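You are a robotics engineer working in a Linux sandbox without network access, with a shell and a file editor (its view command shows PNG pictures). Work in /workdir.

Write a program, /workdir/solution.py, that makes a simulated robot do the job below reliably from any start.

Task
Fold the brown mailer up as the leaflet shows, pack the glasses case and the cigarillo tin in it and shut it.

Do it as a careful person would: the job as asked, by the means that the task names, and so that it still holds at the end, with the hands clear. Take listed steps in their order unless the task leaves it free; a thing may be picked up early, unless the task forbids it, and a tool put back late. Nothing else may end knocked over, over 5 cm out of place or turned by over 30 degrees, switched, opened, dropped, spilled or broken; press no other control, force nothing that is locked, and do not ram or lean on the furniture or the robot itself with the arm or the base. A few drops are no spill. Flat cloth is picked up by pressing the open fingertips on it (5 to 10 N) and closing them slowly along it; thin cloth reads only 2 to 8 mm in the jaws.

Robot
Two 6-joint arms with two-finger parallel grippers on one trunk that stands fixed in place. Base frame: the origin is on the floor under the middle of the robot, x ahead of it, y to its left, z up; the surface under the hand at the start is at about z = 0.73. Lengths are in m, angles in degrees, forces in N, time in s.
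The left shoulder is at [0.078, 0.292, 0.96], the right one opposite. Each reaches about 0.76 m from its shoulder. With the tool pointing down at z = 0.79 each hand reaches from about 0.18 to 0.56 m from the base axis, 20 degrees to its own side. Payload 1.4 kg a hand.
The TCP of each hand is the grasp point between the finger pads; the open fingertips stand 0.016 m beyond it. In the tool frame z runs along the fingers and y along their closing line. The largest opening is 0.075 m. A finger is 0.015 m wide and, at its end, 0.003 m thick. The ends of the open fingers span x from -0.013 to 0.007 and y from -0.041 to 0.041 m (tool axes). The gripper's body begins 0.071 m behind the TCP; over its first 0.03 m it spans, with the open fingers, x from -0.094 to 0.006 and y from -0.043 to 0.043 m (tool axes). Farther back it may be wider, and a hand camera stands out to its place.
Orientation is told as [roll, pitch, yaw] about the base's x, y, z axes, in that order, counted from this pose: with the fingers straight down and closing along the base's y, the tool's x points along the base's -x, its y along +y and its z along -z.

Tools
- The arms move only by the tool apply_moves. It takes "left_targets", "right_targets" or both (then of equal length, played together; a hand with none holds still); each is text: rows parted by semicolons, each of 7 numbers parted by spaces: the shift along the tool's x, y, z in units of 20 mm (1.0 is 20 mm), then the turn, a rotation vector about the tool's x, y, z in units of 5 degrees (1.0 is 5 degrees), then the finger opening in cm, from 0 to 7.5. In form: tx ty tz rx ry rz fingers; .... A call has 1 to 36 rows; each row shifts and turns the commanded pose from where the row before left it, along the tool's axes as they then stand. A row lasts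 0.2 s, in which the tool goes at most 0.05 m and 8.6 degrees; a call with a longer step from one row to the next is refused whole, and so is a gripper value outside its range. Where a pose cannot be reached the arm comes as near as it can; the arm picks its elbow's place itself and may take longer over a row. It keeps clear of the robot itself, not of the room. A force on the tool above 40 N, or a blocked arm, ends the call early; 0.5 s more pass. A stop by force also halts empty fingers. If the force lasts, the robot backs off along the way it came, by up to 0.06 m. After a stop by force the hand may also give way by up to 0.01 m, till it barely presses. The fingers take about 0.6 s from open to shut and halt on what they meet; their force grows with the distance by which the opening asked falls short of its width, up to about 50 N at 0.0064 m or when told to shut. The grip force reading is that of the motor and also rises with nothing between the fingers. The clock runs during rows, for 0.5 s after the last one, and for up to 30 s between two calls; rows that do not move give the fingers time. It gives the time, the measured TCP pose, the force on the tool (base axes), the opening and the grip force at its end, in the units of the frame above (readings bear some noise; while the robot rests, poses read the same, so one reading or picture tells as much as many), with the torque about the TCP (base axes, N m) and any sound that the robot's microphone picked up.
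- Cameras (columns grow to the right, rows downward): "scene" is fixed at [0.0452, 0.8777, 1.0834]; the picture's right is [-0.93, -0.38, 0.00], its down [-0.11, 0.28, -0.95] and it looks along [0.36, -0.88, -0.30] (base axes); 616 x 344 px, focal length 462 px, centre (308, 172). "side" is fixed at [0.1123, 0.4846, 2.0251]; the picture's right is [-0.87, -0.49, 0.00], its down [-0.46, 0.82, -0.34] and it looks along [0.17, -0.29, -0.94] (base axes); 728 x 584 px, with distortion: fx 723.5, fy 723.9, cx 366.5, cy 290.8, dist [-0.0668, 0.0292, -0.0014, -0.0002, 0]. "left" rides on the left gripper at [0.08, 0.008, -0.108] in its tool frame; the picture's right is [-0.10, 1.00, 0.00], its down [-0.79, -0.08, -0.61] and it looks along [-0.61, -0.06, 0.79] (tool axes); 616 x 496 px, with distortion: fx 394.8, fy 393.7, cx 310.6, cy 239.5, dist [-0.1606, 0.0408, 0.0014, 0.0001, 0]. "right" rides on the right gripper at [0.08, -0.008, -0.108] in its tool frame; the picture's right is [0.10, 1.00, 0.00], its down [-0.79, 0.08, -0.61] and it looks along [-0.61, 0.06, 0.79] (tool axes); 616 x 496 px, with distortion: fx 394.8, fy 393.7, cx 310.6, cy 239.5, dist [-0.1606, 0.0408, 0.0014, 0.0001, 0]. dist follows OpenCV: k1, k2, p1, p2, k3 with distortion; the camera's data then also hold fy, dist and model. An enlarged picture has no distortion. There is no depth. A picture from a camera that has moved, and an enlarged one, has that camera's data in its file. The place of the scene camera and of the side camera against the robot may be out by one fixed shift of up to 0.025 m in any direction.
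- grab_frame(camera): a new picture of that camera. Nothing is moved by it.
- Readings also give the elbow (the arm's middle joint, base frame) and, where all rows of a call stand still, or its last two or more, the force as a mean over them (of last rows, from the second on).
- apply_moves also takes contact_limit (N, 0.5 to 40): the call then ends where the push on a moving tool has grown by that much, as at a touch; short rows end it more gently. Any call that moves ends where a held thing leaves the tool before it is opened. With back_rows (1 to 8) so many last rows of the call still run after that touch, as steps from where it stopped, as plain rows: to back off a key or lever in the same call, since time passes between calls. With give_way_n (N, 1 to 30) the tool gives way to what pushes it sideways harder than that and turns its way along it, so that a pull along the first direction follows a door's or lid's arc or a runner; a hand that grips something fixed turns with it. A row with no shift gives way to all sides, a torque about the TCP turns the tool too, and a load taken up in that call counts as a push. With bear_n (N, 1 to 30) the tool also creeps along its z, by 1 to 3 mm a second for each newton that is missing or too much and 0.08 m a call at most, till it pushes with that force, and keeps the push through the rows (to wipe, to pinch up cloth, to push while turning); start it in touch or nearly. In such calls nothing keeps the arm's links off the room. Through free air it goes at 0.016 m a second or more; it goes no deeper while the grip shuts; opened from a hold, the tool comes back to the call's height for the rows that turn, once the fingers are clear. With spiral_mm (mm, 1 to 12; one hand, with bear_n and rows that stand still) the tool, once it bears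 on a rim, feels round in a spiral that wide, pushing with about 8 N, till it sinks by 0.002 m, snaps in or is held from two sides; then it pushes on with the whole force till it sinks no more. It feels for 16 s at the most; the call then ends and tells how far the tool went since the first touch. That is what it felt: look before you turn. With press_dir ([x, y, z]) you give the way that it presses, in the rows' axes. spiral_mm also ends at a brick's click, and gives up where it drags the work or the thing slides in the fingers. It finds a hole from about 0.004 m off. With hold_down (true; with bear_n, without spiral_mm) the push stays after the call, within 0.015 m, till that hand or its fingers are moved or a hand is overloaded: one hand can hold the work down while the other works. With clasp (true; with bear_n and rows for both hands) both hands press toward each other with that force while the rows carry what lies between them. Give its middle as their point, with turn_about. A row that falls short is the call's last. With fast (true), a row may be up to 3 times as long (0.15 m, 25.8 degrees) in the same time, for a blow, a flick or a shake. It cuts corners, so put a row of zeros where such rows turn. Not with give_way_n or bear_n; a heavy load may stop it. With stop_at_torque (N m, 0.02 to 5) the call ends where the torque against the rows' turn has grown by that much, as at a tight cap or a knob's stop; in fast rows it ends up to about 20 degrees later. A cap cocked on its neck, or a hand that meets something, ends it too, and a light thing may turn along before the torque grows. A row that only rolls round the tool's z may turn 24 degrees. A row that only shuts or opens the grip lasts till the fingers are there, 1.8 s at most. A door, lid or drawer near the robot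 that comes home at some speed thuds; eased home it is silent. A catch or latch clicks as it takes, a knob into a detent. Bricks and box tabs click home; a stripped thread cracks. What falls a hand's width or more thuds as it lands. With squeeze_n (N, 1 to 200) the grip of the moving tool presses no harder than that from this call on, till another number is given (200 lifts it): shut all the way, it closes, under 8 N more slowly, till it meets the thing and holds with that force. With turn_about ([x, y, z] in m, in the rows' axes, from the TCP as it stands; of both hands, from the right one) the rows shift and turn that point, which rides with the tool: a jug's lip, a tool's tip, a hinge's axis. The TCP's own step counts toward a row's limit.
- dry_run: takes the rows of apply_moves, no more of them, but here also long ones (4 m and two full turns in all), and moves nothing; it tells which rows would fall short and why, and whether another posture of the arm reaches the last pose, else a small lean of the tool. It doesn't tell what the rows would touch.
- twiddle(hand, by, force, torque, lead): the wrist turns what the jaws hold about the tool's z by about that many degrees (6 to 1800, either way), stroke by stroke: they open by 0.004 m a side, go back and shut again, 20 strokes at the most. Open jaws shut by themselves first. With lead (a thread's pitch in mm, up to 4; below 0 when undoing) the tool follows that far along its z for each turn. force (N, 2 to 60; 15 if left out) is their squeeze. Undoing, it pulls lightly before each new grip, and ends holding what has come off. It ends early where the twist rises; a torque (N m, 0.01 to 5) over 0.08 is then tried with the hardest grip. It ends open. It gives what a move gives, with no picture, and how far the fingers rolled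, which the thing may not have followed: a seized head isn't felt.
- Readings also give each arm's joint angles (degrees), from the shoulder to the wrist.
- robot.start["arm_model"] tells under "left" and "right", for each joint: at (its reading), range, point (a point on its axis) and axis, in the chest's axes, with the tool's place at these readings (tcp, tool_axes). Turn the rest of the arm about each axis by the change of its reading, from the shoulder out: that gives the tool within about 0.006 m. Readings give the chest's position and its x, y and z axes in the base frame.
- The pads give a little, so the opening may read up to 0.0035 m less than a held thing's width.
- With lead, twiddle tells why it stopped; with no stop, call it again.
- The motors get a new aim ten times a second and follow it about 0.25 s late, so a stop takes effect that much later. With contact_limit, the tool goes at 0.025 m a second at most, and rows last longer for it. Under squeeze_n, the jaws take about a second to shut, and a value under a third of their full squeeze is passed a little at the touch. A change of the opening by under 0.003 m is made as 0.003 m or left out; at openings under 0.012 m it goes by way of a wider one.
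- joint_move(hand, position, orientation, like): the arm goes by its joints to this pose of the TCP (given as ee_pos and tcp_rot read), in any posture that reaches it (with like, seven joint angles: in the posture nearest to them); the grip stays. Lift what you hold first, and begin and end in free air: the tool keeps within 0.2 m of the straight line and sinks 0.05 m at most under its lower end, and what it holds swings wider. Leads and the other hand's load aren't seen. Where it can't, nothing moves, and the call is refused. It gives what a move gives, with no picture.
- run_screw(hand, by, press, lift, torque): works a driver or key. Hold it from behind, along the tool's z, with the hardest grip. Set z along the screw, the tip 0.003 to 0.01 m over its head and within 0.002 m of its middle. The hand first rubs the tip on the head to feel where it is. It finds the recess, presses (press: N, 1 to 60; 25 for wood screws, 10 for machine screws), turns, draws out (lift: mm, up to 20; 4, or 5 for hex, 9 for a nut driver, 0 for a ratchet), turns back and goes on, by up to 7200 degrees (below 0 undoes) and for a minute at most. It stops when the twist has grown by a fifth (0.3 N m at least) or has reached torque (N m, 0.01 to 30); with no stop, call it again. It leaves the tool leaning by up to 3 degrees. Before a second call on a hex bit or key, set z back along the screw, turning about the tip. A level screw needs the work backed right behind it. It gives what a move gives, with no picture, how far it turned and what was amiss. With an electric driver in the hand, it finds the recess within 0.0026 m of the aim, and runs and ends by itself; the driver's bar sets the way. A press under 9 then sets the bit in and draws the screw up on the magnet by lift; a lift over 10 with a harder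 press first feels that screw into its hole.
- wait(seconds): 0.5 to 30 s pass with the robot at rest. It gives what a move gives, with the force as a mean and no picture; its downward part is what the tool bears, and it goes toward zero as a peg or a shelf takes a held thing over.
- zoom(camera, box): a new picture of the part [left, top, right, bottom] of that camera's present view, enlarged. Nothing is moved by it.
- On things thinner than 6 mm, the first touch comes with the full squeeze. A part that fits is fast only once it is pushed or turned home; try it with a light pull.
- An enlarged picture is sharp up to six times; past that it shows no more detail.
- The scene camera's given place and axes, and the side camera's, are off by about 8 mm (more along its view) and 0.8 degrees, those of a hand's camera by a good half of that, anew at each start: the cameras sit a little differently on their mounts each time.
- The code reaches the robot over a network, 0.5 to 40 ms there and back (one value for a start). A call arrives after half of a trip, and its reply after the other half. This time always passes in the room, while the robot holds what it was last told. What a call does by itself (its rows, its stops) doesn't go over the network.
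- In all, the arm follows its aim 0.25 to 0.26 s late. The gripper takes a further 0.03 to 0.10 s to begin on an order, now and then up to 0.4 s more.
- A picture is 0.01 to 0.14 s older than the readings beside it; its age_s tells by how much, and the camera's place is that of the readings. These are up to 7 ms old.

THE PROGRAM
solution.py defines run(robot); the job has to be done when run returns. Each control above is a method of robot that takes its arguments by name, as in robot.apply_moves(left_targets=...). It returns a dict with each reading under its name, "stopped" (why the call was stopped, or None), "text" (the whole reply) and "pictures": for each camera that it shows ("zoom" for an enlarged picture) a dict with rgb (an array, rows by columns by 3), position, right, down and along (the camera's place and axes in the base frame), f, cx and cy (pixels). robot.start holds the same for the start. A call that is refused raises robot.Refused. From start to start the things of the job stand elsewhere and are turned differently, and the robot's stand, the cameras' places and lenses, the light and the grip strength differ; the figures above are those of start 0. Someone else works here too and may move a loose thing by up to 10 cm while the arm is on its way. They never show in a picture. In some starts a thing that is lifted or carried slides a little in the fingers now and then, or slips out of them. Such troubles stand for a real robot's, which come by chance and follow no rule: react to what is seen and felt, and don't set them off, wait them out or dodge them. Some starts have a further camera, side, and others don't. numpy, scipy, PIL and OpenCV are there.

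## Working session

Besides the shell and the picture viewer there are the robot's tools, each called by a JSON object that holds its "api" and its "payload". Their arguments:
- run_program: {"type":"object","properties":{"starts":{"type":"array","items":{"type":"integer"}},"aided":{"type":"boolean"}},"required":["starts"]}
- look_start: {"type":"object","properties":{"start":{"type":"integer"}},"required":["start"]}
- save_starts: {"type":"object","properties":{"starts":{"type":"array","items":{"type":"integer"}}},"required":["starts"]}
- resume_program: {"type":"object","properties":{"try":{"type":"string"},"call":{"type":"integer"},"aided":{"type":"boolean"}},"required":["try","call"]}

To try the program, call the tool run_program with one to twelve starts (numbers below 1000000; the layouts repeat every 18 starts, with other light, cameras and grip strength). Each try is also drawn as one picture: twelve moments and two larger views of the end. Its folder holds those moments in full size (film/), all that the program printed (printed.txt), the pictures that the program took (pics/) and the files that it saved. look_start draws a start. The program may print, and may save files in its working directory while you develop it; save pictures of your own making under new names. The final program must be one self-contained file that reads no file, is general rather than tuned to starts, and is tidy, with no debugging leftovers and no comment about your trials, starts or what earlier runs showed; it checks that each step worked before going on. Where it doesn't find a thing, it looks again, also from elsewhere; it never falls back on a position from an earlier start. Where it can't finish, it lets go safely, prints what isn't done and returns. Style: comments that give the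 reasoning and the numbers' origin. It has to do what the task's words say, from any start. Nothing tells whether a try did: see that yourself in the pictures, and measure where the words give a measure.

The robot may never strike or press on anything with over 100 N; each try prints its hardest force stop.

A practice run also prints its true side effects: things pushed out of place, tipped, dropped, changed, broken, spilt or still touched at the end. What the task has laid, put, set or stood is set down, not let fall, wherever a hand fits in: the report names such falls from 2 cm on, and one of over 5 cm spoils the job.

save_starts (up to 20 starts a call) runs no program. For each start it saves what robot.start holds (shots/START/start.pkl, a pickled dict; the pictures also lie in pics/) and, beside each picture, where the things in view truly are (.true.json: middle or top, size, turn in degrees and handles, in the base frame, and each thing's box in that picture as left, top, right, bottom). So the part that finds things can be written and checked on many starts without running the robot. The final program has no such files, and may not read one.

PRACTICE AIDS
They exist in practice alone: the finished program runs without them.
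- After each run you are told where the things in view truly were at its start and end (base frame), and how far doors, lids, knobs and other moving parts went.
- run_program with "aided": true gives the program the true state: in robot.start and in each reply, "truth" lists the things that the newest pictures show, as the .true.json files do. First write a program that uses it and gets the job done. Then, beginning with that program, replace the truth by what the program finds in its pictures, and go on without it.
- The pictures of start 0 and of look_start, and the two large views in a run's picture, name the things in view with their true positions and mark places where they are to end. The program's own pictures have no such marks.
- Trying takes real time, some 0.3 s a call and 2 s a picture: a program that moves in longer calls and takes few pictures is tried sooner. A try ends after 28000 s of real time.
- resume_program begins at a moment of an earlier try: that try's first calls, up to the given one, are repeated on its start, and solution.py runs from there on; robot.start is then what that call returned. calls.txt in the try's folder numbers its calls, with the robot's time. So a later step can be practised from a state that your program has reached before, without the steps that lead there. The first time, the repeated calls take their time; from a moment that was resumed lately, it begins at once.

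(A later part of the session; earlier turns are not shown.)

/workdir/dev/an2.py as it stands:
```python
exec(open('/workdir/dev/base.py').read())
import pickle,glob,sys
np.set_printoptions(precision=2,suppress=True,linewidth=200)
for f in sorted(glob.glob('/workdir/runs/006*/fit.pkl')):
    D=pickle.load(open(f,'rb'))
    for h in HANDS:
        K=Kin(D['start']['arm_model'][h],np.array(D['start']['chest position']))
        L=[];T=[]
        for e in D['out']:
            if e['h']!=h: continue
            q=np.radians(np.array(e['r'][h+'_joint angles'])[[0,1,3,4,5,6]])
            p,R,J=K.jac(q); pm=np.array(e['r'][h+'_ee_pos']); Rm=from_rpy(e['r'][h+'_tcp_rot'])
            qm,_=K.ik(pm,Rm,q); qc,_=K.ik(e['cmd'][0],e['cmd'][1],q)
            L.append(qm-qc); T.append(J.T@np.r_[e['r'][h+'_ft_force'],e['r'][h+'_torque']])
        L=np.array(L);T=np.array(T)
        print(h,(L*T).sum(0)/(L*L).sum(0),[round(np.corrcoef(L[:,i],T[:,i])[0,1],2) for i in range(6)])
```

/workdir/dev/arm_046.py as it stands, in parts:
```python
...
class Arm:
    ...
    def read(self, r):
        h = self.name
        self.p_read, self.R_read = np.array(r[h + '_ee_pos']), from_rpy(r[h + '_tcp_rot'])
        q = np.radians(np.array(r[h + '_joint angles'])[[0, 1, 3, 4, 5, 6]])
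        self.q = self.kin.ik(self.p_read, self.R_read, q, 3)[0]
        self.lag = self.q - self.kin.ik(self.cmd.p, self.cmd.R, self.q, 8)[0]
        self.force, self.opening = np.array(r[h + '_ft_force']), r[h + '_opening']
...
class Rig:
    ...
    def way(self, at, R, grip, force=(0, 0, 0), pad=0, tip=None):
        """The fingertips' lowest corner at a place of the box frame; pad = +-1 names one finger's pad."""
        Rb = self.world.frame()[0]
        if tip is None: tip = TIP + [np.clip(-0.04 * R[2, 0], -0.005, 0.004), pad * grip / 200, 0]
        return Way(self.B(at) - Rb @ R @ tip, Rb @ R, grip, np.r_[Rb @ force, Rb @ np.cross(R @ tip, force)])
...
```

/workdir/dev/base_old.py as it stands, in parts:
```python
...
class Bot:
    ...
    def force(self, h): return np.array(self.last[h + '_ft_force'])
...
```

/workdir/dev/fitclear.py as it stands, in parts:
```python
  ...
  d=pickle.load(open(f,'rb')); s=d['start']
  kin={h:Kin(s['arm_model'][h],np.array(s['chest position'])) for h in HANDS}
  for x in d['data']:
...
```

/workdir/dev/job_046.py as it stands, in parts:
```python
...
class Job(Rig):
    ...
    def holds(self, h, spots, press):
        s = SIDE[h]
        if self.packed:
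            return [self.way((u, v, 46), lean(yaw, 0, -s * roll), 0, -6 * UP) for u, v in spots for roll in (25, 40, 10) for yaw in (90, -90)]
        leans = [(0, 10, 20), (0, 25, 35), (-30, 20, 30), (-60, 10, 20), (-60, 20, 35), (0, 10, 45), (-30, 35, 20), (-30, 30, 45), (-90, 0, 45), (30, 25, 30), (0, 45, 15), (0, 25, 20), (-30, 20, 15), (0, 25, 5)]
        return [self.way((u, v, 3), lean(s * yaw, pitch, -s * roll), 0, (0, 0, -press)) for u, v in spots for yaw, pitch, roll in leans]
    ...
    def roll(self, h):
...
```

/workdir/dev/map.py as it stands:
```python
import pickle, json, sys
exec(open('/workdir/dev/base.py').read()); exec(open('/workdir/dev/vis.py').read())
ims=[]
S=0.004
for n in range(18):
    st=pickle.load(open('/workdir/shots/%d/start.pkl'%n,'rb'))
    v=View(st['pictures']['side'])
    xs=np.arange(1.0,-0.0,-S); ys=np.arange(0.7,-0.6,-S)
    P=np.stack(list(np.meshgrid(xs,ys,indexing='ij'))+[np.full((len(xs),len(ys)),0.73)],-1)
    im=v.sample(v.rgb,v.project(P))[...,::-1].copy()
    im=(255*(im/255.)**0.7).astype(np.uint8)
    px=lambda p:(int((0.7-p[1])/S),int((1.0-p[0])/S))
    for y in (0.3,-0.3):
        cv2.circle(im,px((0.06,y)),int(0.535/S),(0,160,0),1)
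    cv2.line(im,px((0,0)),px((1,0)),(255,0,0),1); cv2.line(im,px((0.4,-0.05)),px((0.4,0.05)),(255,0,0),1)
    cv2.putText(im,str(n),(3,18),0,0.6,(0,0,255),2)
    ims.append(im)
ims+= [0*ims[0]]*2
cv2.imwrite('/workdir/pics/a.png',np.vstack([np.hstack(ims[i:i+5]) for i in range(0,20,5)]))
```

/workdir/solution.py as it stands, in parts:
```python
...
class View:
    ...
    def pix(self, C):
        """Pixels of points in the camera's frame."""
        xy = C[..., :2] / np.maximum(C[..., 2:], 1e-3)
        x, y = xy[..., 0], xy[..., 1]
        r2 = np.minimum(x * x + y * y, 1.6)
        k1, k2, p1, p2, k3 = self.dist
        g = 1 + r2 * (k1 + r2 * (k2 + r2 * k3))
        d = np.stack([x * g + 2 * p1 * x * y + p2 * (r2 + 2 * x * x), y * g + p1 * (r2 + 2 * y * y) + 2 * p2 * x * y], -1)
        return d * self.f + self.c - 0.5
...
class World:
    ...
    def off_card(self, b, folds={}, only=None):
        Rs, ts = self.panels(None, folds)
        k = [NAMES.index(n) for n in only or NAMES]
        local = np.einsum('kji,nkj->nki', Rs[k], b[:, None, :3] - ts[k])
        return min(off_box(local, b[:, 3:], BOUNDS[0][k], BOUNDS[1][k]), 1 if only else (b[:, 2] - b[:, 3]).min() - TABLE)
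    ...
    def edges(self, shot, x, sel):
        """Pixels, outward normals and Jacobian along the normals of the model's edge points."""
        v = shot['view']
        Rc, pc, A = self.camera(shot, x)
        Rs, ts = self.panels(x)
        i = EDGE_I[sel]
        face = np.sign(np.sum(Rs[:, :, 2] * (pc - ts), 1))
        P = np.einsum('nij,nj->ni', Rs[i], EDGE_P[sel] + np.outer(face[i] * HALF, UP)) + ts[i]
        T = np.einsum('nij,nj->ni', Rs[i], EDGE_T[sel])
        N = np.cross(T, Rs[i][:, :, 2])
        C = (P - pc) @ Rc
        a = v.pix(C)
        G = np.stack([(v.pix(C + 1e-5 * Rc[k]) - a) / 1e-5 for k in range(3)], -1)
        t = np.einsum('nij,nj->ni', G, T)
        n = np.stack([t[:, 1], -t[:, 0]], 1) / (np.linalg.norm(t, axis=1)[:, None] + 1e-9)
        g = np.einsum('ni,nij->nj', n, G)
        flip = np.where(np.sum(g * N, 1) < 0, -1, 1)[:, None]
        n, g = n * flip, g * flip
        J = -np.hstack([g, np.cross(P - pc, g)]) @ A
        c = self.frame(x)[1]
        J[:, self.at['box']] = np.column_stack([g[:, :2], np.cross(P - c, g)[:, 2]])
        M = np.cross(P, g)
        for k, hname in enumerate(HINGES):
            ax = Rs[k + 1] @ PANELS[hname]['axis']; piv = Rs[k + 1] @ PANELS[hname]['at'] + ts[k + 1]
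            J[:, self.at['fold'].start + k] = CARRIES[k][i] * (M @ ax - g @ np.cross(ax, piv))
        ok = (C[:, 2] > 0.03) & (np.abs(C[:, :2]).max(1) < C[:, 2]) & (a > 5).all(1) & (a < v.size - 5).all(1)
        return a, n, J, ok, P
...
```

View /workdir/pics/a.png

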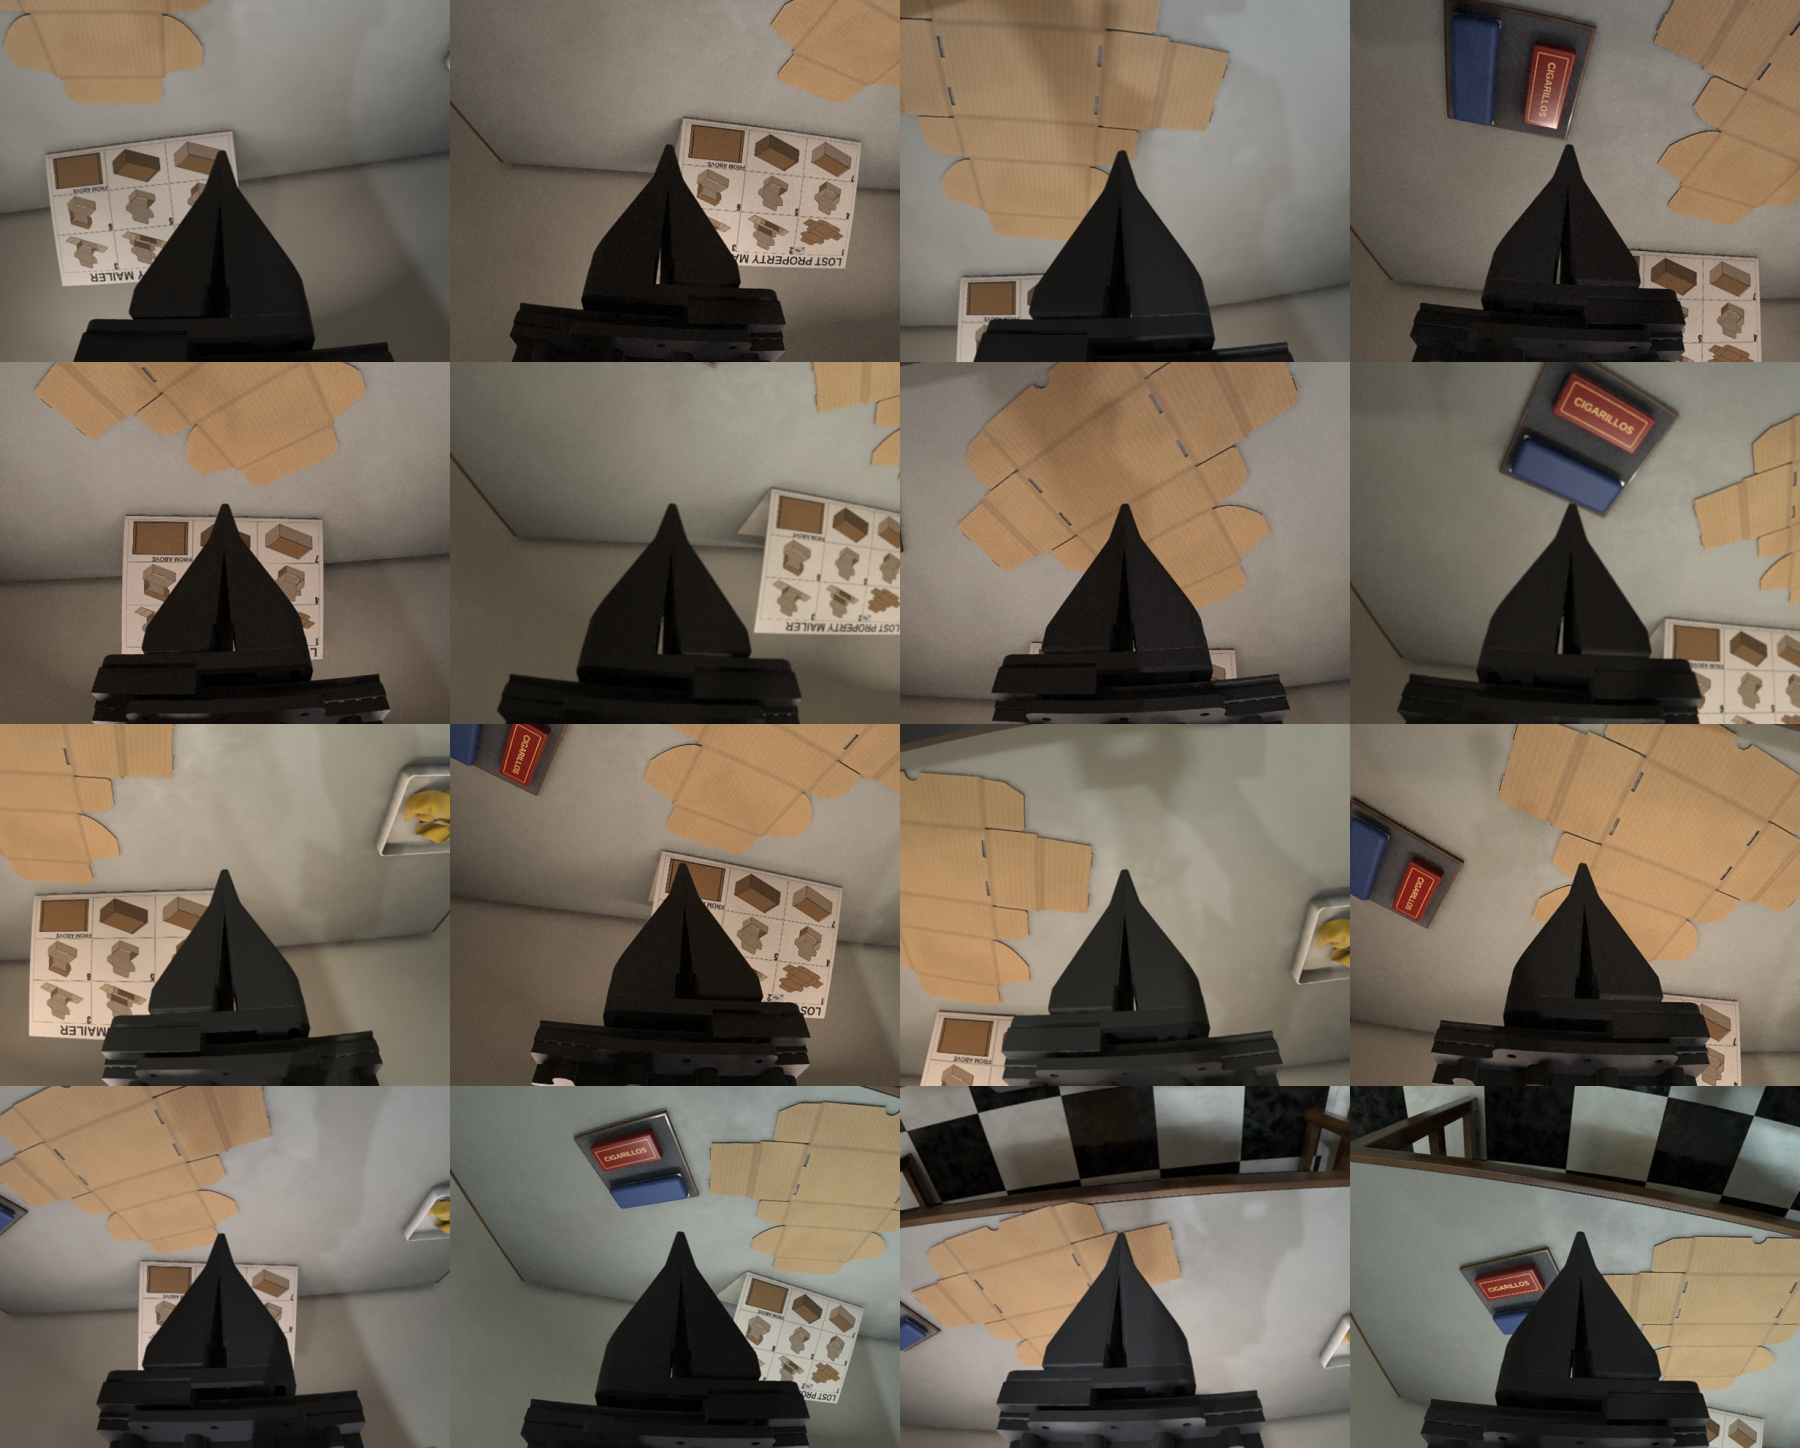

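```bash
cd /workdir/dev; mkdir -p old; cp *.py old/ 2>/dev/null; rm -f e[0-9].py e1[0-9].py e2[0-4].py an1.py an2.py apex.py arm_old.py base_old.py dbg_old.py fitclear.py map.py pnp.py rect.py rect2.py job_046.py arm_046.py
cat > base.py <<'E'
"""Folds a roll-end mailer as its leaflet shows, packs the glasses case and the cigarillo tin, and shuts it.

Card springs back, so every crease is first folded well past its angle, one hand folding while the other holds.
The arms are soft and their readings are some degrees off, so one filter (World) estimates the mailer's place,
its 16 creases and the arms' errors from the mailer's edges in the pictures, and each push is commanded as a
pose plus the lead that the joints need to give its force.

Units: m in the base frame; mm in the box frame (origin in the middle of the mailer's floor, on the table;
u toward the lid, v to the left, z up); degrees for creases (0 flat, 90 shut) and for the hands' attitudes.
"""
import re
from collections import namedtuple
from itertools import product

import cv2
import numpy as np
from scipy.spatial.distance import cdist
from scipy.spatial.transform import Rotation

U, V, UP = np.eye(3)
TABLE = 0.73
HANDS = ('left', 'right')
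SIDE = {'left': 1, 'right': -1}
OTHER = {'left': 'right', 'right': 'left'}
R0 = np.diag([-1.0, 1.0, -1.0])  # the tool's axes at roll = pitch = yaw = 0


class Halt(Exception):
    """A step cannot go on as planned."""


def unit(v):
    return np.asarray(v, float) / np.linalg.norm(v)


def rotmat(v):
    return cv2.Rodrigues(np.asarray(v, float))[0]


def rotvec(R):
    return cv2.Rodrigues(np.ascontiguousarray(R))[0].ravel()


def turn(axis, deg):
    return rotmat(unit(axis) * np.radians(deg))


def from_rpy(rpy):
    return Rotation.from_euler('xyz', rpy, degrees=True).as_matrix() @ R0


class Kin:
    """One arm's kinematics, from robot.start['arm_model'] without its third joint, which never moves."""

    def __init__(self, model, chest):
        k = [0, 1, 3, 4, 5, 6]
        self.at = np.radians(np.array(model['at'])[k])
        self.lim = np.radians(np.array(model['range'])[k])
        self.pt = np.array(model['point'])[k] + chest
        self.ax = np.array([unit(model['axis'][i]) for i in k])
        self.p0 = np.array(model['tcp']) + chest
        u, _, vt = np.linalg.svd(np.array(model['tool_axes']).T)
        self.R0 = u @ vt

    def fk(self, q):
        """The tool's place and axes, and a point on and the direction of each joint's axis."""
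        R, t, pts, axs = np.eye(3), np.zeros(3), [], []
        for i in range(6):
            pts.append(R @ self.pt[i] + t)
            axs.append(R @ self.ax[i])
            Ri = rotmat(self.ax[i] * (q[i] - self.at[i]))
            R, t = R @ Ri, t + R @ (self.pt[i] - Ri @ self.pt[i])
        return R @ self.p0 + t, R @ self.R0, np.array(pts), np.array(axs)

    def jac(self, q):
        p, R, pts, axs = self.fk(q)
        return p, R, np.vstack([np.cross(axs, p - pts).T, axs.T])

    def guess(self, p):
        """Elbow up, the arm turned toward p."""
        d = p - self.pt[0]
        return np.array([np.arctan2(d[1], d[0]) * self.ax[0, 2], 0.9, 1.5, 0.7, 1.57, 0])

    def ik(self, p, R, q, rounds=40):
        """Joint angles near q for this pose, and what is left of the error (a radian counts as 0.2 m)."""
        weight = np.array([1, 1, 1, 0.2, 0.2, 0.2])
        for _ in range(rounds):
            pc, Rc, J = self.jac(q)
            e = np.r_[p - pc, rotvec(R @ Rc.T)] * weight
            if np.linalg.norm(e) < 3e-5:
                break
            J = J * weight[:, None]
            dq = np.linalg.solve(J.T @ J + 1e-5 * np.eye(6), J.T @ e)
            q = np.clip(q + dq * min(1, 0.4 / np.abs(dq).max()), *self.lim.T)
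        return q, np.linalg.norm(e)
E
cat > body.py <<'E'


# ---------------------------------------------------------------- the robot's body and its softness

TIP = np.array([0, 0, 0.016])           # between the fingertips (tool axes)
HEEL = np.array([0.006, 0, -0.071])     # the edge of the gripper's body on the camera's side
APEX = np.array([0.006, 0.039, 0.0135])  # the corner of an open fingertip that the hand's camera sees

# Balls (x, y, z, radius) that fill one finger and the gripper with its camera, and the box of the beam
# that carries the shoulders; sized from the task's figures and from pictures of the robot.
FINGER = np.array([(0, 1.5, 12, 5), (-1, 3, -2, 7), (-14, 3, -2, 7), (-2, 5, -18, 8), (-16, 5, -18, 8), (-30, 4, -18, 7),
                   (-4, 8, -36, 11), (-24, 8, -36, 10), (-46, 5, -36, 9)]
                  + [(x, 12, -58, 14) for x in (-6, -25, -44, -63, -83)]) / 1000
PALM = np.array([(x, y, -77, 14) for x in (-8, -44, -80) for y in (-32, 0, 32)]
                + [(-44, 0, z, 31) for z in (-100, -125, -150, -175)]
                + [(-86, 0, -97, 18), (88, 0, -118, 26)] + [(x, 0, -116, 9) for x in (0, 18, 36, 54)]) / 1000
BEAM = np.array([[-0.2, -0.48, 0.78], [0.147, 0.48, 0.892]])

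STIFF = np.array([80, 80, 80, 10, 10, 10])  # N m per radian that a joint lags, from force readings against lag
# The share of a joint's lag by which its link gives way unread, within the friction band and beyond it.
GIVE, FLEX = np.array([0.3, 0.1, 0.08, 0.17, 0.2, 0.2]), 0.05


def balls(kin, q, grip):
    """The hand (opened by grip cm), the wrist and the arm as balls in the base frame."""
    p, R, pts, axs = kin.fk(q)
    finger = FINGER + [0, grip / 200, 0, 0]
    hand = np.vstack([finger, finger * [1, -1, 1, 1], PALM])
    arch = np.cross(unit(pts[3] - pts[2]), axs[2]) * 0.03
    motor = axs[4] * np.sign(axs[4] @ (pts[4] - pts[3]))
    limb = [(*(pts[4] + motor * 0.012), 0.035), (*(pts[4] + motor * 0.034), 0.036),
            (*((pts[3] + pts[4]) / 2 + motor * 0.035), 0.032), (*pts[3], 0.046), (*pts[2], 0.045)]
    limb += [(*(pts[3] + (pts[2] - pts[3] + arch) * t), 0.033) for t in (0.17, 0.33, 0.5, 0.67, 0.83)]
    limb += [(*(pts[2] + (pts[1] - pts[2]) * t), 0.036) for t in (0.2, 0.4)]
    return np.vstack([np.column_stack([hand[:, :3] @ R.T + p, hand[:, 3]]), limb])


def apart(a, b):
    return (cdist(a[:, :3], b[:, :3]) - a[:, 3:] - b[:, 3]).min()


def off_box(centres, radii, low, high):
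    return (np.linalg.norm(np.maximum(np.maximum(low - centres, centres - high), 0), axis=-1) - radii).min()


def gravity_torque(kin, q):
    """Rough masses will do: this only scales the sag and the shoulder's friction."""
    p, R, pts, axs = kin.fk(q)
    tau = np.zeros(6)
    for kg, at, n in ((1.0, p + R @ [-0.044, 0, -0.13], 6), (0.6, pts[3], 3),
                      (0.6, (pts[2] + pts[3]) / 2, 3), (1.0, (pts[1] + pts[2]) / 2, 2)):
        d = at - pts[:n]
        tau[:n] += 9.8 * kg * (d[:, 0] * axs[:n, 1] - d[:, 1] * axs[:n, 0])
    return tau


def dead_band(kin, q):
    """How far short of its command friction leaves each joint, as the readings show it."""
    return np.radians([0.4, 0.15 + 0.13 * abs(gravity_torque(kin, q)[1]), 0.75, 0.7, 0.65, 0.6])


def bend(kin, q, lag):
    band = 1.3 * dead_band(kin, q)
    return FLEX * lag + (GIVE - FLEX) * np.clip(lag, -band, band)
E
cat > vis.py <<'E'


# ---------------------------------------------------------------- the mailer

HALF = 0.0015  # half the card's thickness
Panel = namedtuple('Panel', 'parent at axis outline')


def blank():
    """The flat blank's panels, measured on pictures of it (mm): parent, a point on the crease, its axis, the outline."""
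    def whole(half):
        return half + [(u, -v) for u, v in half[::-1]]

    parts = {'base': (None, (0, 0), (0, 0), whole([(-59, 98), (59, 98)])),
             'front': ('base', (-59, 0), (0, 1), whole([(-116, 0.1), (-118.5, 7), (-127, 11), (-127, 95), (-59, 95)])),
             'back': ('base', (59, 0), (0, -1), whole([(127, 95), (59, 95)])),
             'lid': ('back', (127, 0), (0, -1), whole([(241.5, 87.5), (127, 87.5)])),
             'flap': ('lid', (241.5, 0), (0, -1),
                      whole([(302.5, 60), (300.5, 69.5), (296, 76), (289, 80.5), (281, 82), (241.5, 82)]))}
    ear = [(62.3, 95), (62.3, 145.3), (66, 149.3), (108.7, 149.3), (122.7, 124.5), (124.5, 95)]
    wing = [(129.8, 87.5), (131.2, 97), (135, 106), (141, 115), (151.4, 126), (164.8, 136.7), (178, 145.3),
            (213.5, 145.3), (234.6, 87.5)]
    outer = [(59, 98.2), (60.5, 104), (60.5, 166.3), (-60.5, 166.3), (-60.5, 104), (-59, 98.2)]
    for n, s in (('L', 1), ('R', -1)):
        for name, parent, v, pts in (('fear', 'front', 95, [(-u, v) for u, v in ear]), ('bear', 'back', 95, ear),
                                     ('outer', 'base', 98.2, outer),
                                     ('top', 'outer' + n, 166.3, [(56.2, 166.3), (56, 173), (-56, 173), (-56.2, 166.3)]),
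                                     ('inner', 'top' + n, 173, [(56, 173), (53, 238.3), (-53, 238.3), (-56, 173)]),
                                     ('wing', 'lid', 87.5, wing)):
            parts[name + n] = (parent, (0, s * v), (s, 0), [(a, s * b) for a, b in pts])
    panels = {}
    for name, (parent, at, axis, pts) in parts.items():
        pts = np.array(pts) / 1000
        anticlockwise = cv2.contourArea(pts.astype(np.float32), oriented=True) > 0
        panels[name] = Panel(parent, np.r_[at, 0] / 1000, np.r_[axis, 0.0], pts if anticlockwise else pts[::-1])
    return panels


PANELS = blank()  # 'fear' and 'bear' are the front and back ears
NAMES = list(PANELS)
HINGES = NAMES[1:]


def hangs_on(name, hinge):
    return name is not None and (name == hinge or hangs_on(PANELS[name].parent, hinge))


def hull_sides(outline):
    """The panel's convex hull as 12 half planes (a, b, c), inside where a u + b v <= c."""
    hull = cv2.convexHull(outline.astype(np.float32))[:, 0]
    normals = np.array([unit([d[1], -d[0]]) for d in np.roll(hull, -1, 0) - hull])
    return np.resize(np.column_stack([normals, np.sum(normals * hull, 1)]), (12, 3))


def edge_points():
    """Points every 4 mm round all panels and the four slots: place, direction, panel, and whether the card is cut there."""
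    slots = [np.array(list(product(sorted([su * 0.0185, su * 0.0435]), sorted([sv * 0.089, sv * 0.094]))))[[0, 1, 3, 2]]
             for su, sv in product((1, -1), (1, -1))]
    rows = []
    for i, loop in list(enumerate(p.outline for p in PANELS.values())) + [(0, s) for s in slots]:
        for a, b in zip(loop, np.roll(loop, -1, 0)):
            n, t = int(np.linalg.norm(b - a) / 0.004), unit(b - a)
            for p in a + np.outer(np.arange(n) + 0.5, b - a) / max(n, 1):
                beyond = np.r_[p + 0.0008 * np.array([t[1], -t[0]]), -1]
                rows.append((*p, 0, *t, 0, i, np.all(np.delete((SIDES @ beyond).max(1), i) > 0)))
    rows = np.array(rows)
    return rows[:, :3], rows[:, 3:6], rows[:, 6].astype(int), rows[:, 7] > 0


CARRIES = np.array([[hangs_on(n, h) for n in NAMES] for h in HINGES])
BOUNDS = [np.array([[*f(p.outline, 0), z] for p in PANELS.values()]) for f, z in ((np.min, -HALF), (np.max, HALF))]
SIDES = np.array([hull_sides(p.outline) for p in PANELS.values()])
EDGE_AT, EDGE_ALONG, EDGE_PANEL, EDGE_CUT = edge_points()


def fold(angles):
    """Rotation and shift that take each panel from the flat blank to its place in the box frame (m)."""
    Rs, ts = {None: np.eye(3)}, {None: UP * HALF}
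    for name, p in PANELS.items():
        H = rotmat(p.axis * np.radians(angles.get(name, 0)))
        Rs[name], ts[name] = Rs[p.parent] @ H, ts[p.parent] + Rs[p.parent] @ (p.at - H @ p.at)
    return np.array([Rs[n] for n in NAMES]), np.array([ts[n] for n in NAMES])


def crossings(Rs, ts, eye, points):
    """For each point and panel, how far (m) beyond the point the ray from the eye meets that panel; inf if it does not."""
    a = np.einsum('kji,kj->ki', Rs, eye - ts)[:, None]
    d = (points - eye) @ Rs
    t = -a[..., 2] / (d[..., 2] + 1e-12)
    hit = a[..., :2] + t[..., None] * d[..., :2]
    inside = (t > 0) & (hit @ SIDES[:, :, :2].transpose(0, 2, 1) <= SIDES[:, None, :, 2]).all(2)
    return np.where(inside, (t - 1) * np.linalg.norm(points - eye, axis=1), np.inf).T


# ---------------------------------------------------------------- pictures

def sample(image, px, border=cv2.BORDER_REPLICATE):
    px = px.astype(np.float32)
    return cv2.remap(image, px[..., 0], px[..., 1], cv2.INTER_LINEAR, borderMode=border)


class View:
    """A picture with its lens. R and p are the camera's axes and place: in the tool frame for a hand's camera."""

    def __init__(self, name, pic):
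        self.name = name
        u, _, vt = np.linalg.svd(np.array([pic['right'], pic['down'], pic['along']], float).T)
        self.R, self.p = u @ vt, np.array(pic['position'], float)
        self.f = np.array([pic['f'], pic.get('fy', pic['f'])], float)
        self.c = np.array([pic['cx'], pic['cy']]) - 0.5
        self.dist = np.array(pic.get('dist', np.zeros(5)), float)
        self.size = np.array(pic['rgb'].shape[1::-1])
        self.rgb = cv2.GaussianBlur(pic['rgb'].astype(np.float32), (0, 0), 0.7)
        red, _, blue = cv2.split(self.rgb)
        # The brown card is about 0.25 warmer than the grey table, in light and in shade; the 25 damps dark grain.
        self.warm = (red - blue) / (red + blue + 25)
        self.light = np.log(self.rgb.mean(2) + 12)
        self.hidden = np.zeros(self.warm.shape, np.uint8)
        self.q = self.bend = None

    def pix(self, C):
        """Pixels of points in the camera's frame."""
        x, y = np.moveaxis(C[..., :2] / np.maximum(C[..., 2:], 1e-3), -1, 0)
        r2 = np.minimum(x * x + y * y, 1.6)
        k1, k2, p1, p2, k3 = self.dist
        g = 1 + r2 * (k1 + r2 * (k2 + r2 * k3))
        d = [x * g + 2 * p1 * x * y + p2 * (r2 + 2 * x * x), y * g + p1 * (r2 + 2 * y * y) + 2 * p2 * x * y]
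        return np.clip(np.stack(d, -1) * self.f + self.c, -5000, 5000)

    def rays(self, px):
        """Directions, in the camera's frame, of these pixels."""
        K = np.array([[self.f[0], 0, self.c[0]], [0, self.f[1], self.c[1]], [0, 0, 1]])
        px = np.asarray(px, float).reshape(-1, 1, 2)
        xy = cv2.undistortPointsIter(px, K, self.dist, None, None, (3, 20, 1e-6))[:, 0]
        return np.column_stack([xy, np.ones(len(xy))])

    def sees(self, px):
        inside = (px > 5).all(-1) & (px < self.size - 6).all(-1)
        col, row = np.moveaxis(np.clip(px, 0, self.size - 1).astype(int), -1, 0)
        return inside & (self.hidden[row, col] == 0)

    def hide_shape(self, C):
        """Leaves out the convex shape with these corners, and a rim of 7 pixels."""
        hull = cv2.convexHull(self.pix(C).astype(np.int32))
        cv2.fillConvexPoly(self.hidden, hull, 1)
        cv2.polylines(self.hidden, [hull], True, 1, 14)

    def hide_balls(self, C, radii):
        for c, r in zip(C, radii):
            if c[2] > r and np.abs(c[:2]).max() < 1.2 * c[2] + r:
                size = self.f[0] * (r + 0.006) * np.linalg.norm(c) / c[2] ** 2
                cv2.circle(self.hidden, self.pix(c).astype(int).tolist(), int(size), 1, -1)

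    def card(self):
        """+1 where the colour is the card's, -1 where it is not, 0 where the robot is in the way."""
        smooth = cv2.blur(self.warm, (5, 5))
        seen = smooth[(self.hidden == 0) & (self.light > np.median(self.light) - 0.5)]
        table = np.percentile(seen, 20) if len(seen) else 0  # takes the camera's colour cast out
        return np.clip((smooth - table - 0.11) / 0.04, -1, 1) * (self.hidden == 0)

    def fingertip(self, guess):
        """The pixel of the dark fingertip near the guess, if it stands out against what lies behind it."""
        x, y = np.round(guess).astype(int)
        win = cv2.resize(self.rgb[y - 40:y + 50, x - 45:x + 45].mean(2), None, fx=4, fy=4, interpolation=cv2.INTER_CUBIC)
        dark, light = np.percentile(win[240:], 10), np.percentile(win[:160], 25)
        n, labels, stats, _ = cv2.connectedComponentsWithStats((win < (dark + light) / 2).astype(np.uint8))
        fingers = [i for i in range(1, n) if stats[i, 1] + stats[i, 3] == len(win) and stats[i, 4] > 3000]
        if light < dark * 1.5 + 8 or len(fingers) != 1 or stats[fingers[0], 1] < 8:
            return None
        rows, cols = np.nonzero(labels == fingers[0])
        end = rows < rows.min() + 24
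        if not 300 < end.sum() < 1400:
            return None
        return (np.array([cols[end].mean(), rows[end].mean()]) + 0.5) / 4 - 0.5 + [x - 45, y - 40]

    def mount_error(self, opening):
        """How far the hand's camera sits from its stated place, judged by where it sees its open fingertips."""
        mid, half = APEX * [1, 0, 1] - self.p, V * (APEX[1] - (0.075 - opening) / 2)
        px = [self.fingertip(self.pix((mid + s * half) @ self.R)) for s in (-1, 1)]
        if px[0] is None or px[1] is None:
            return None
        r = self.rays(px) @ self.R.T
        tips = r * np.linalg.lstsq(np.stack([-r[0], r[1]], 1), 2 * half, rcond=None)[0][:, None]
        return mid - tips.mean(0) if np.linalg.norm(tips[1] - tips[0] - 2 * half) < 0.002 else None
E
cat > est.py <<'E'


# ---------------------------------------------------------------- the filter

OUTLINE, CUT, FAINT = range(3)  # an edge against the room; a cut edge's dark flutes against card; plain card against card
Edges = namedtuple('Edges', 'px normal kind weight panel at grad')
GRID = 0.004  # m per cell of the maps of the table, which span x from -0.2 to 1.1 and y from -0.7 to 0.9
CELLS = np.stack(np.meshgrid(np.arange(-0.2, 1.1, GRID), np.arange(-0.7, 0.9, GRID), TABLE, indexing='ij'), -1)[:, :, 0]


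def cell(points):
    """(column, row) in those maps."""
    return ((np.asarray(points)[..., :2] - CELLS[0, 0, :2]) / GRID)[..., ::-1]


def contrast(view, e, reach):
    """How much each place across each edge, up to reach pixels either way, looks like that edge: 1 is plain to see."""
    s = np.arange(-reach - 2, reach + 3)
    across = e.px[:, None] + s[:, None] * e.normal[:, None]
    along = 1.5 * e.normal[:, None, ::-1] * [1, -1]

    def step(image):
        k = sum(sample(image, across + t * along) for t in (-1, 0, 1)) / 3
        return (k[:, :-4] + 1.5 * k[:, 1:-3] - 1.5 * k[:, 3:-1] - k[:, 4:]) / 2.5

    warm, light, kind = step(view.warm) / 0.11, step(view.light) / 0.25, e.kind[:, None]
    return np.where(kind == OUTLINE, warm, np.where(kind == CUT, light, np.abs(light))) * view.sees(across[:, 2:-2])


class World:
    """Kalman filter over the arms' and cameras' errors, the mailer's place and its creases."""

    def __init__(self, kin):
        self.kin, self.at, self.x, spread = kin, {}, np.zeros(0), []
        deg = np.radians
        # Each arm: six joint offsets and the sag of joints 2 to 5 per N m; what is left of its error at the present
        # posture ('play'); the turn of its camera. The spreads are those that the task states.
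        blocks = [(h, deg([0] * 7 + [0.1, 1, 1]), deg([1, 1.3, 1.5, 1.7, 1.7, 2, 0.1, 0.2, 0.7, 0.7])) for h in HANDS]
        blocks += [(h + ' play', [0] * 6, deg([0.15, 0.2, 0.2, 0.3, 0.35, 0.35])) for h in HANDS]
        blocks += [(h + ' cam', [0] * 3, deg([0.5] * 3)) for h in HANDS]
        blocks += [('scene', [0] * 6, [0.015] * 6), ('box', [0.4, 0.1, 0], [0.1] * 3), ('fold', [0] * 16, [1e-3] * 16)]
        for name, mean, sd in blocks:
            self.at[name] = np.arange(len(sd)) + len(self.x)
            self.x, spread = np.r_[self.x, mean], np.r_[spread, sd]
        self.spread, self.P = spread, np.diag(spread ** 2)
        self.mount = {h: np.zeros(3) for h in HANDS}
        self.doubted = []
        self.rng = np.random.default_rng(0)

    def basis(self, h, q):
        """Joint offsets per state variable; the sag counts from the torques of a middling posture."""
        tau = gravity_torque(self.kin[h], q) - [0, 8, 4.5, 0, 0, 0]
        B = np.zeros((6, len(self.x)))
        B[:, self.at[h]], B[:, self.at[h + ' play']] = np.hstack([np.eye(6), np.diag(tau)[:, 1:5]]), np.eye(6)
        return B

    def offset(self, h, q):
        return self.basis(h, q) @ self.x

    @property
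    def pose(self):
        return self.x[self.at['box']]

    def frame(self, x=None):
        bx, by, heading = (self.x if x is None else x)[self.at['box']]
        return rotmat(UP * heading), np.array([bx, by, TABLE])

    def angles(self, x=None):
        return dict(zip(HINGES, np.degrees((self.x if x is None else x)[self.at['fold']])))

    def panels(self, x=None, **folds):
        Rb, c = self.frame(x)
        Rs, ts = fold({**self.angles(x), **folds})
        return Rb @ Rs, ts @ Rb.T + c

    def off_card(self, b, only=NAMES, **folds):
        """The least distance from the balls b to these panels."""
        Rs, ts = self.panels(**folds)
        k = [NAMES.index(n) for n in only]
        return off_box(np.einsum('kji,nkj->nki', Rs[k], b[:, None, :3] - ts[k]), b[:, 3:], BOUNDS[0][k], BOUNDS[1][k])

    def reset(self, i, mean, sd):
        self.x[i], self.P[i, :], self.P[:, i] = mean, 0, 0
        self.P[i, i] = np.square(sd)

    def hinge(self, name):
        return self.at['fold'][HINGES.index(name)]

    def expect(self, sd, **folds):
        """These creases should now stand so, give or take sd; the next update searches their whole range."""
        for name, deg in folds.items():
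            self.reset(self.hinge(name), np.radians(deg), np.radians(sd))
            self.doubted.append(name)

    def doubt(self, name):
        return np.degrees(np.sqrt(self.P[self.hinge(name), self.hinge(name)]))

    def drift(self, mm):
        """The mailer may have slid by so much (and turned as much, 0.17 m out), and what stands may have given a little."""
        box, folds = self.at['box'], self.at['fold']
        self.P[box, box] += (mm / 1000 / np.array([1, 1, 0.17])) ** 2
        off_table = (np.abs(self.x[folds]) > 0.05) @ CARRIES[:, 1:]
        self.P[folds, folds] += off_table * np.radians(0.3 * min(mm, 4)) ** 2

    def camera(self, view, x):
        """The camera's axes and place, and its twist (shift, turn) per state variable."""
        name, A = view.name, np.zeros((6, len(x)))
        if name not in HANDS:
            d, A[:, self.at[name]] = x[self.at[name]], np.eye(6)
            return rotmat(d[3:]) @ view.R, view.p + d[:3], A
        B = self.basis(name, view.q)
        p, R, pts, axs = self.kin[name].fk(view.q + view.bend + B @ x)
        # The camera's turn is taken about the fingertips, since mount_error has already pinned their place in its picture.
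        D, tips = rotmat(x[self.at[name + ' cam']]), APEX * [1, 0, 1]
        stalk = R @ D @ (view.p + self.mount[name] - tips)
        eye = p + R @ tips + stalk
        A = np.vstack([np.cross(axs, eye - pts).T, axs.T]) @ B
        A[:, self.at[name + ' cam']] = np.vstack([np.cross(R.T, stalk).T, R])
        return R @ D @ view.R, eye, A

    def edges(self, view, x, still=False):
        """The mailer's edges that this view should show; with still, only those that no doubted crease moves."""
        Rc, eye, _ = self.camera(view, x)
        Rs, ts = self.panels(x)
        i = EDGE_PANEL
        along = np.einsum('nij,nj->ni', Rs[i], EDGE_ALONG)
        out = np.cross(along, Rs[i, :, 2])
        face = Rs[:, :, 2] * np.sign(np.sum(Rs[:, :, 2] * (eye - ts), 1))[:, None]
        at = np.einsum('nij,nj->ni', Rs[i], EDGE_AT) + ts[i] + HALF * face[i] + 0.001 * out * ~EDGE_CUT[:, None]
        C = (at - eye) @ Rc
        px = view.pix(C)
        keep = (C[:, 2] > 0.03) & (np.abs(C[:, :2]).max(1) < C[:, 2]) & view.sees(px)
        if still:
            keep &= ~CARRIES[[HINGES.index(n) for n in self.doubted]].any(0)[i]
        i, along, out, at, C, px, cut = [a[keep] for a in (i, along, out, at, C, px, EDGE_CUT)]
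        grad = np.stack([(view.pix(C + 1e-5 * Rc[k]) - px) / 1e-5 for k in range(3)], -1)
        t = np.einsum('nij,nj->ni', grad, along)
        normal = t[:, ::-1] * [1, -1] / (np.linalg.norm(t, axis=1)[:, None] + 1e-9)
        normal *= np.where(np.einsum('ni,nij,nj->n', normal, grad, out) < 0, -1, 1)[:, None]
        beside = at + normal @ Rc[:, :2].T * np.maximum(0.003, 3 * C[:, 2:] / view.f[0])
        others = np.arange(len(NAMES)) != i[:, None]
        covered = ((crossings(Rs, ts, eye, at) < -0.003) & others).any(1)
        backed = (np.isfinite(crossings(Rs, ts, eye, beside)) & others).any(1)
        flutes = np.einsum('ni,nij,nj->n', normal, grad, face[i]) * -2 * HALF  # width of the cut face in pixels
        kind = np.where(backed, np.where(flutes > 1.5, CUT, FAINT), OUTLINE)
        # Points less than 5 pixels apart tell the same thing twice.
        weight = np.minimum(np.linalg.norm(t, axis=1) * 0.004 / 5, 1) * np.where(kind == FAINT, 0.4, 1)
        keep = ~covered & (cut | ~backed)
        return Edges(*[a[keep] for a in (px, normal, kind, weight, i, at, grad)])

    def jacobian(self, view, x, e, g):
        """Change per state variable of the edges' pixels along some direction, g being that change per metre."""
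        _, eye, A = self.camera(view, x)
        Rs, ts = self.panels(x)
        J = -np.hstack([g, np.cross(e.at - eye, g)]) @ A
        J[:, self.at['box']] = np.column_stack([g[:, :2], np.cross(e.at - self.frame(x)[1], g)[:, 2]])
        moment = np.cross(e.at, g)
        for k, name in enumerate(HINGES):
            axis, pivot = Rs[k + 1] @ PANELS[name].axis, Rs[k + 1] @ PANELS[name].at + ts[k + 1]
            J[:, self.at['fold'][k]] = CARRIES[k, e.panel] * (moment @ axis - g @ np.cross(axis, pivot))
        return J

    def rough(self, view, x, P):
        """Of thousands of states drawn round x, narrowing down on the best, the one whose outline fits the view best."""
        e = self.edges(view, x, still=True)
        k = np.nonzero(e.kind == OUTLINE)[0]
        if len(k) < 15:
            return x
        e = Edges(*[a[k[::1 + len(k) // 200]] for a in e])
        J = np.stack([self.jacobian(view, x, e, e.grad[:, c]) for c in (0, 1)], -1) .transpose(1, 0, 2)
        L = np.linalg.cholesky(P + 1e-14 * np.eye(len(x)))
        J = np.tensordot(L.T, J, 1)
        width, best = np.sqrt(np.mean(np.sum(J ** 2, 0))), np.zeros((1, len(x)))
        for scale in (1.4, 0.7, 0.35, 0.18, 0.09):
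            blur = np.clip(0.25 * scale * width, 1.5, 12)
            slope = np.dstack(np.gradient(cv2.GaussianBlur(view.warm, (0, 0), blur))[::-1]) * (view.hidden == 0)[..., None]
            z = np.vstack([best, np.repeat(best, 1500 // len(best), 0)])
            z[len(best):] += scale * self.rng.normal(size=z[len(best):].shape)
            step = -np.sum(sample(slope, e.px + np.tensordot(z, J, 1), cv2.BORDER_CONSTANT) * e.normal, 2) * blur * 2.5
            best = z[np.argsort(-np.minimum(step / 0.2, 1) @ e.weight)[:30]]
        seen = J.reshape(len(x), -1)
        return x + L @ np.linalg.solve(seen @ seen.T + 50 * np.eye(len(x)), seen @ (best[0] @ seen))

    def fit(self, views, x, prior, P, reaches, still=False):
        """Gauss-Newton from x: each edge point is drawn to the likeliest edge within reach pixels, strays counting less."""
        Pi = np.linalg.inv(P)
        H = Pi
        for reach in reaches:
            rows = [np.zeros((0, len(x) + 2))]
            for view in views:
                e = self.edges(view, x, still)
                if len(e.px):
                    c, s, n = contrast(view, e, reach), np.arange(-reach, reach + 1), np.arange(len(e.px))
                    j = np.clip((c * np.exp(-0.5 * (s / reach) ** 2)).argmax(1), 1, 2 * reach - 1)
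                    left, peak, right = c[n, j - 1], c[n, j], c[n, j + 1]
                    d = s[j] + np.clip(0.5 * (left - right) / np.minimum(left - 2 * peak + right, -1e-6), -1, 1)
                    J = self.jacobian(view, x, e, np.einsum('ni,nij->nj', e.normal, e.grad))
                    # The model is good to 0.5 mm, the picture to 0.7 pixels; neighbours share their errors (the 8).
                    sd = np.maximum(np.hypot(0.7, 0.0005 * np.linalg.norm(e.grad[:, 0], axis=1)), reach / 4)
                    rows.append(np.column_stack([J / sd[:, None], d / sd, e.weight / 8])[peak > 0.36])
            rows = np.vstack(rows)
            J, d, dx = rows[:, :-2], rows[:, -2], np.zeros(len(x))
            for _ in range(4):
                w = rows[:, -1] / (1 + (d - J @ dx) ** 2 / 2) ** 2
                H = J.T @ (J * w[:, None]) + Pi
                dx = np.linalg.solve(H, J.T @ (w * d) - Pi @ (x - prior))
            x = x + dx
        P = np.linalg.inv(H)
        return x, (P + P.T) / 2

    def score(self, view, x, reach=2):
        """What the view says for state x: each edge point counts for it if it is there, and against it if not."""
        e = self.edges(view, x)
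        if not len(e.px):
            return 0.0
        return e.weight @ (np.clip(contrast(view, e, reach).max(1), 0, 1) - np.where(e.kind == FAINT, 0.3, 0.45))

    def match(self, view):
        """How much of the mailer's outline should be in this view, and what share of that is found."""
        e = self.edges(view, self.x)
        w = e.weight * (e.kind == OUTLINE)
        return (w.sum(), w @ (contrast(view, e, 3).max(1) > 0.36) / w.sum()) if w.sum() else (0, 0)

    def scan(self, views, x, name):
        """x with this crease at the angle that fits best; an angle far from the expected one needs good evidence."""
        i = self.hinge(name)
        trials = np.tile(x, (70, 1))
        trials[:, i] = np.radians(np.linspace(-42, 130, 70))
        odd = np.minimum(0.5 * (trials[:, i] - self.x[i]) ** 2 / self.P[i, i], 4)
        return trials[np.argmax([sum(self.score(v, t, 3) for v in views) for t in trials] - odd)]

    def update(self, views):
        for play in [self.at[v.name + ' play'] for v in views if v.name in HANDS]:
            self.reset(play, 0, self.spread[play])
        x, P = self.x, self.P
        for view in views:  # first the panels that have not moved, view by view
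            fits = [self.fit([view], start, x, P, (10, 6, 4), still=True) for start in (x, self.rough(view, x, P))]
            x, P = max(fits, key=lambda f: self.score(view, f[0]) - 0.5 * (f[0] - x) @ np.linalg.solve(P, f[0] - x))
        for name in self.doubted * min(len(self.doubted), 2):
            x = self.scan(views, x, name)
        for i in map(self.hinge, self.doubted):  # a crease that was found far off is not drawn back
            self.x[i] = np.clip(self.x[i], x[i] - np.sqrt(self.P[i, i]), x[i] + np.sqrt(self.P[i, i]))
        self.x, self.P = self.fit(views, x, self.x, self.P, (6, 4, 3))
        self.doubted = []

    def from_above(self, view, image):
        """The image laid on the table's map, 0 where the view shows nothing."""
        Rc, eye, _ = self.camera(view, self.x)
        C = (CELLS - eye) @ Rc
        px = view.pix(C)
        return sample(image.astype(np.float32), px) * view.sees(px) * (np.abs(C[..., :2]).max(2) < C[..., 2])

    def shadow(self, eye, x):
        """The cells of the map that the mailer covers, as seen from the eye."""
        image = np.zeros(CELLS.shape[:2], np.float32)
        for R, t, p in zip(*self.panels(x), PANELS.values()):
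            d = p.outline @ R[:, :2].T + t - eye
            corners = cell(eye + d * (TABLE - eye[2]) / np.minimum(d[:, 2:], -0.02))
            cv2.fillPoly(image, [np.round(corners).astype(np.int32)], 1)
        return image

    def locate(self, views):
        """Searches the whole table for the mailer as it is folded: card within its outline and none for 3 cm round it."""
        maps = [(self.from_above(v, v.card()), self.camera(v, self.x)[1]) for v in views]
        x, best, half = self.x.copy(), (-np.inf, None), int(0.36 / GRID)
        middle = np.round(cell(self.pose)).astype(int).tolist()
        for heading in np.radians(np.arange(-180, 180, 5)):
            x[self.at['box'][2]], total = heading, 0
            for seen, eye in maps:
                card = cv2.getRectSubPix(self.shadow(eye, x), (2 * half + 1,) * 2, middle)
                fits = cv2.filter2D(seen, -1, 2 * card - cv2.dilate(card, np.ones((15, 15))), borderType=cv2.BORDER_CONSTANT)
                total = total + cv2.GaussianBlur(fits, (0, 0), 0.012 / GRID)  # the views disagree by some centimetres
            best = max(best, (total.max(), (*CELLS.reshape(-1, 3)[total.argmax(), :2], heading)))
        self.reset(self.at['box'], best[1], (0.02, 0.02, 0.07))
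        self.update(views)

    def free_table(self, views):
        """For each cell, the distance to the nearest one that is unseen, or on a sharp edge in half the views of it.

        The table is plain and shadows are soft or move with the arms, so that is its rim, or something on it."""
        seen = edgy = 0
        for view in views:
            slope = np.hypot(*np.gradient(cv2.GaussianBlur(view.light, (0, 0), 1.2)))
            card = cv2.dilate(self.shadow(self.camera(view, self.x)[1], self.x), np.ones((5, 5)))
            seen = seen + self.from_above(view, view.hidden == 0)
            edgy = edgy + cv2.dilate(self.from_above(view, slope > 0.025) * (1 - card), np.ones((2, 2)))
        free = (edgy < 0.45 * seen) | (self.shadow(self.frame()[1] + UP, self.x) > 0)
        return cv2.distanceTransform(free.astype(np.uint8), cv2.DIST_L2, 5) * GRID
E
cat > /tmp/k.py <<'E'
import pickle,glob,sys,time
for f in 'base body vis est'.split(): exec(compile(open('/workdir/dev/%s.py' % f).read(), f, 'exec'))
print(len(EDGE_AT), EDGE_CUT.sum(), [len(cv2.convexHull(p.outline.astype(np.float32))) for p in PANELS.values()])
print([(n,(SIDES[i]@np.r_[PANELS[n].outline.mean(0),-1]).max()<0) for i,n in enumerate(NAMES)][:4])
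E
python3 /tmp/k.py
```

```text
1522 604 [4, 4, 4, 4, 12, 6, 6, 6, 4, 4, 9, 6, 6, 6, 4, 4, 9]
[('base', np.True_), ('front', np.True_), ('back', np.True_), ('lid', np.True_)]
```

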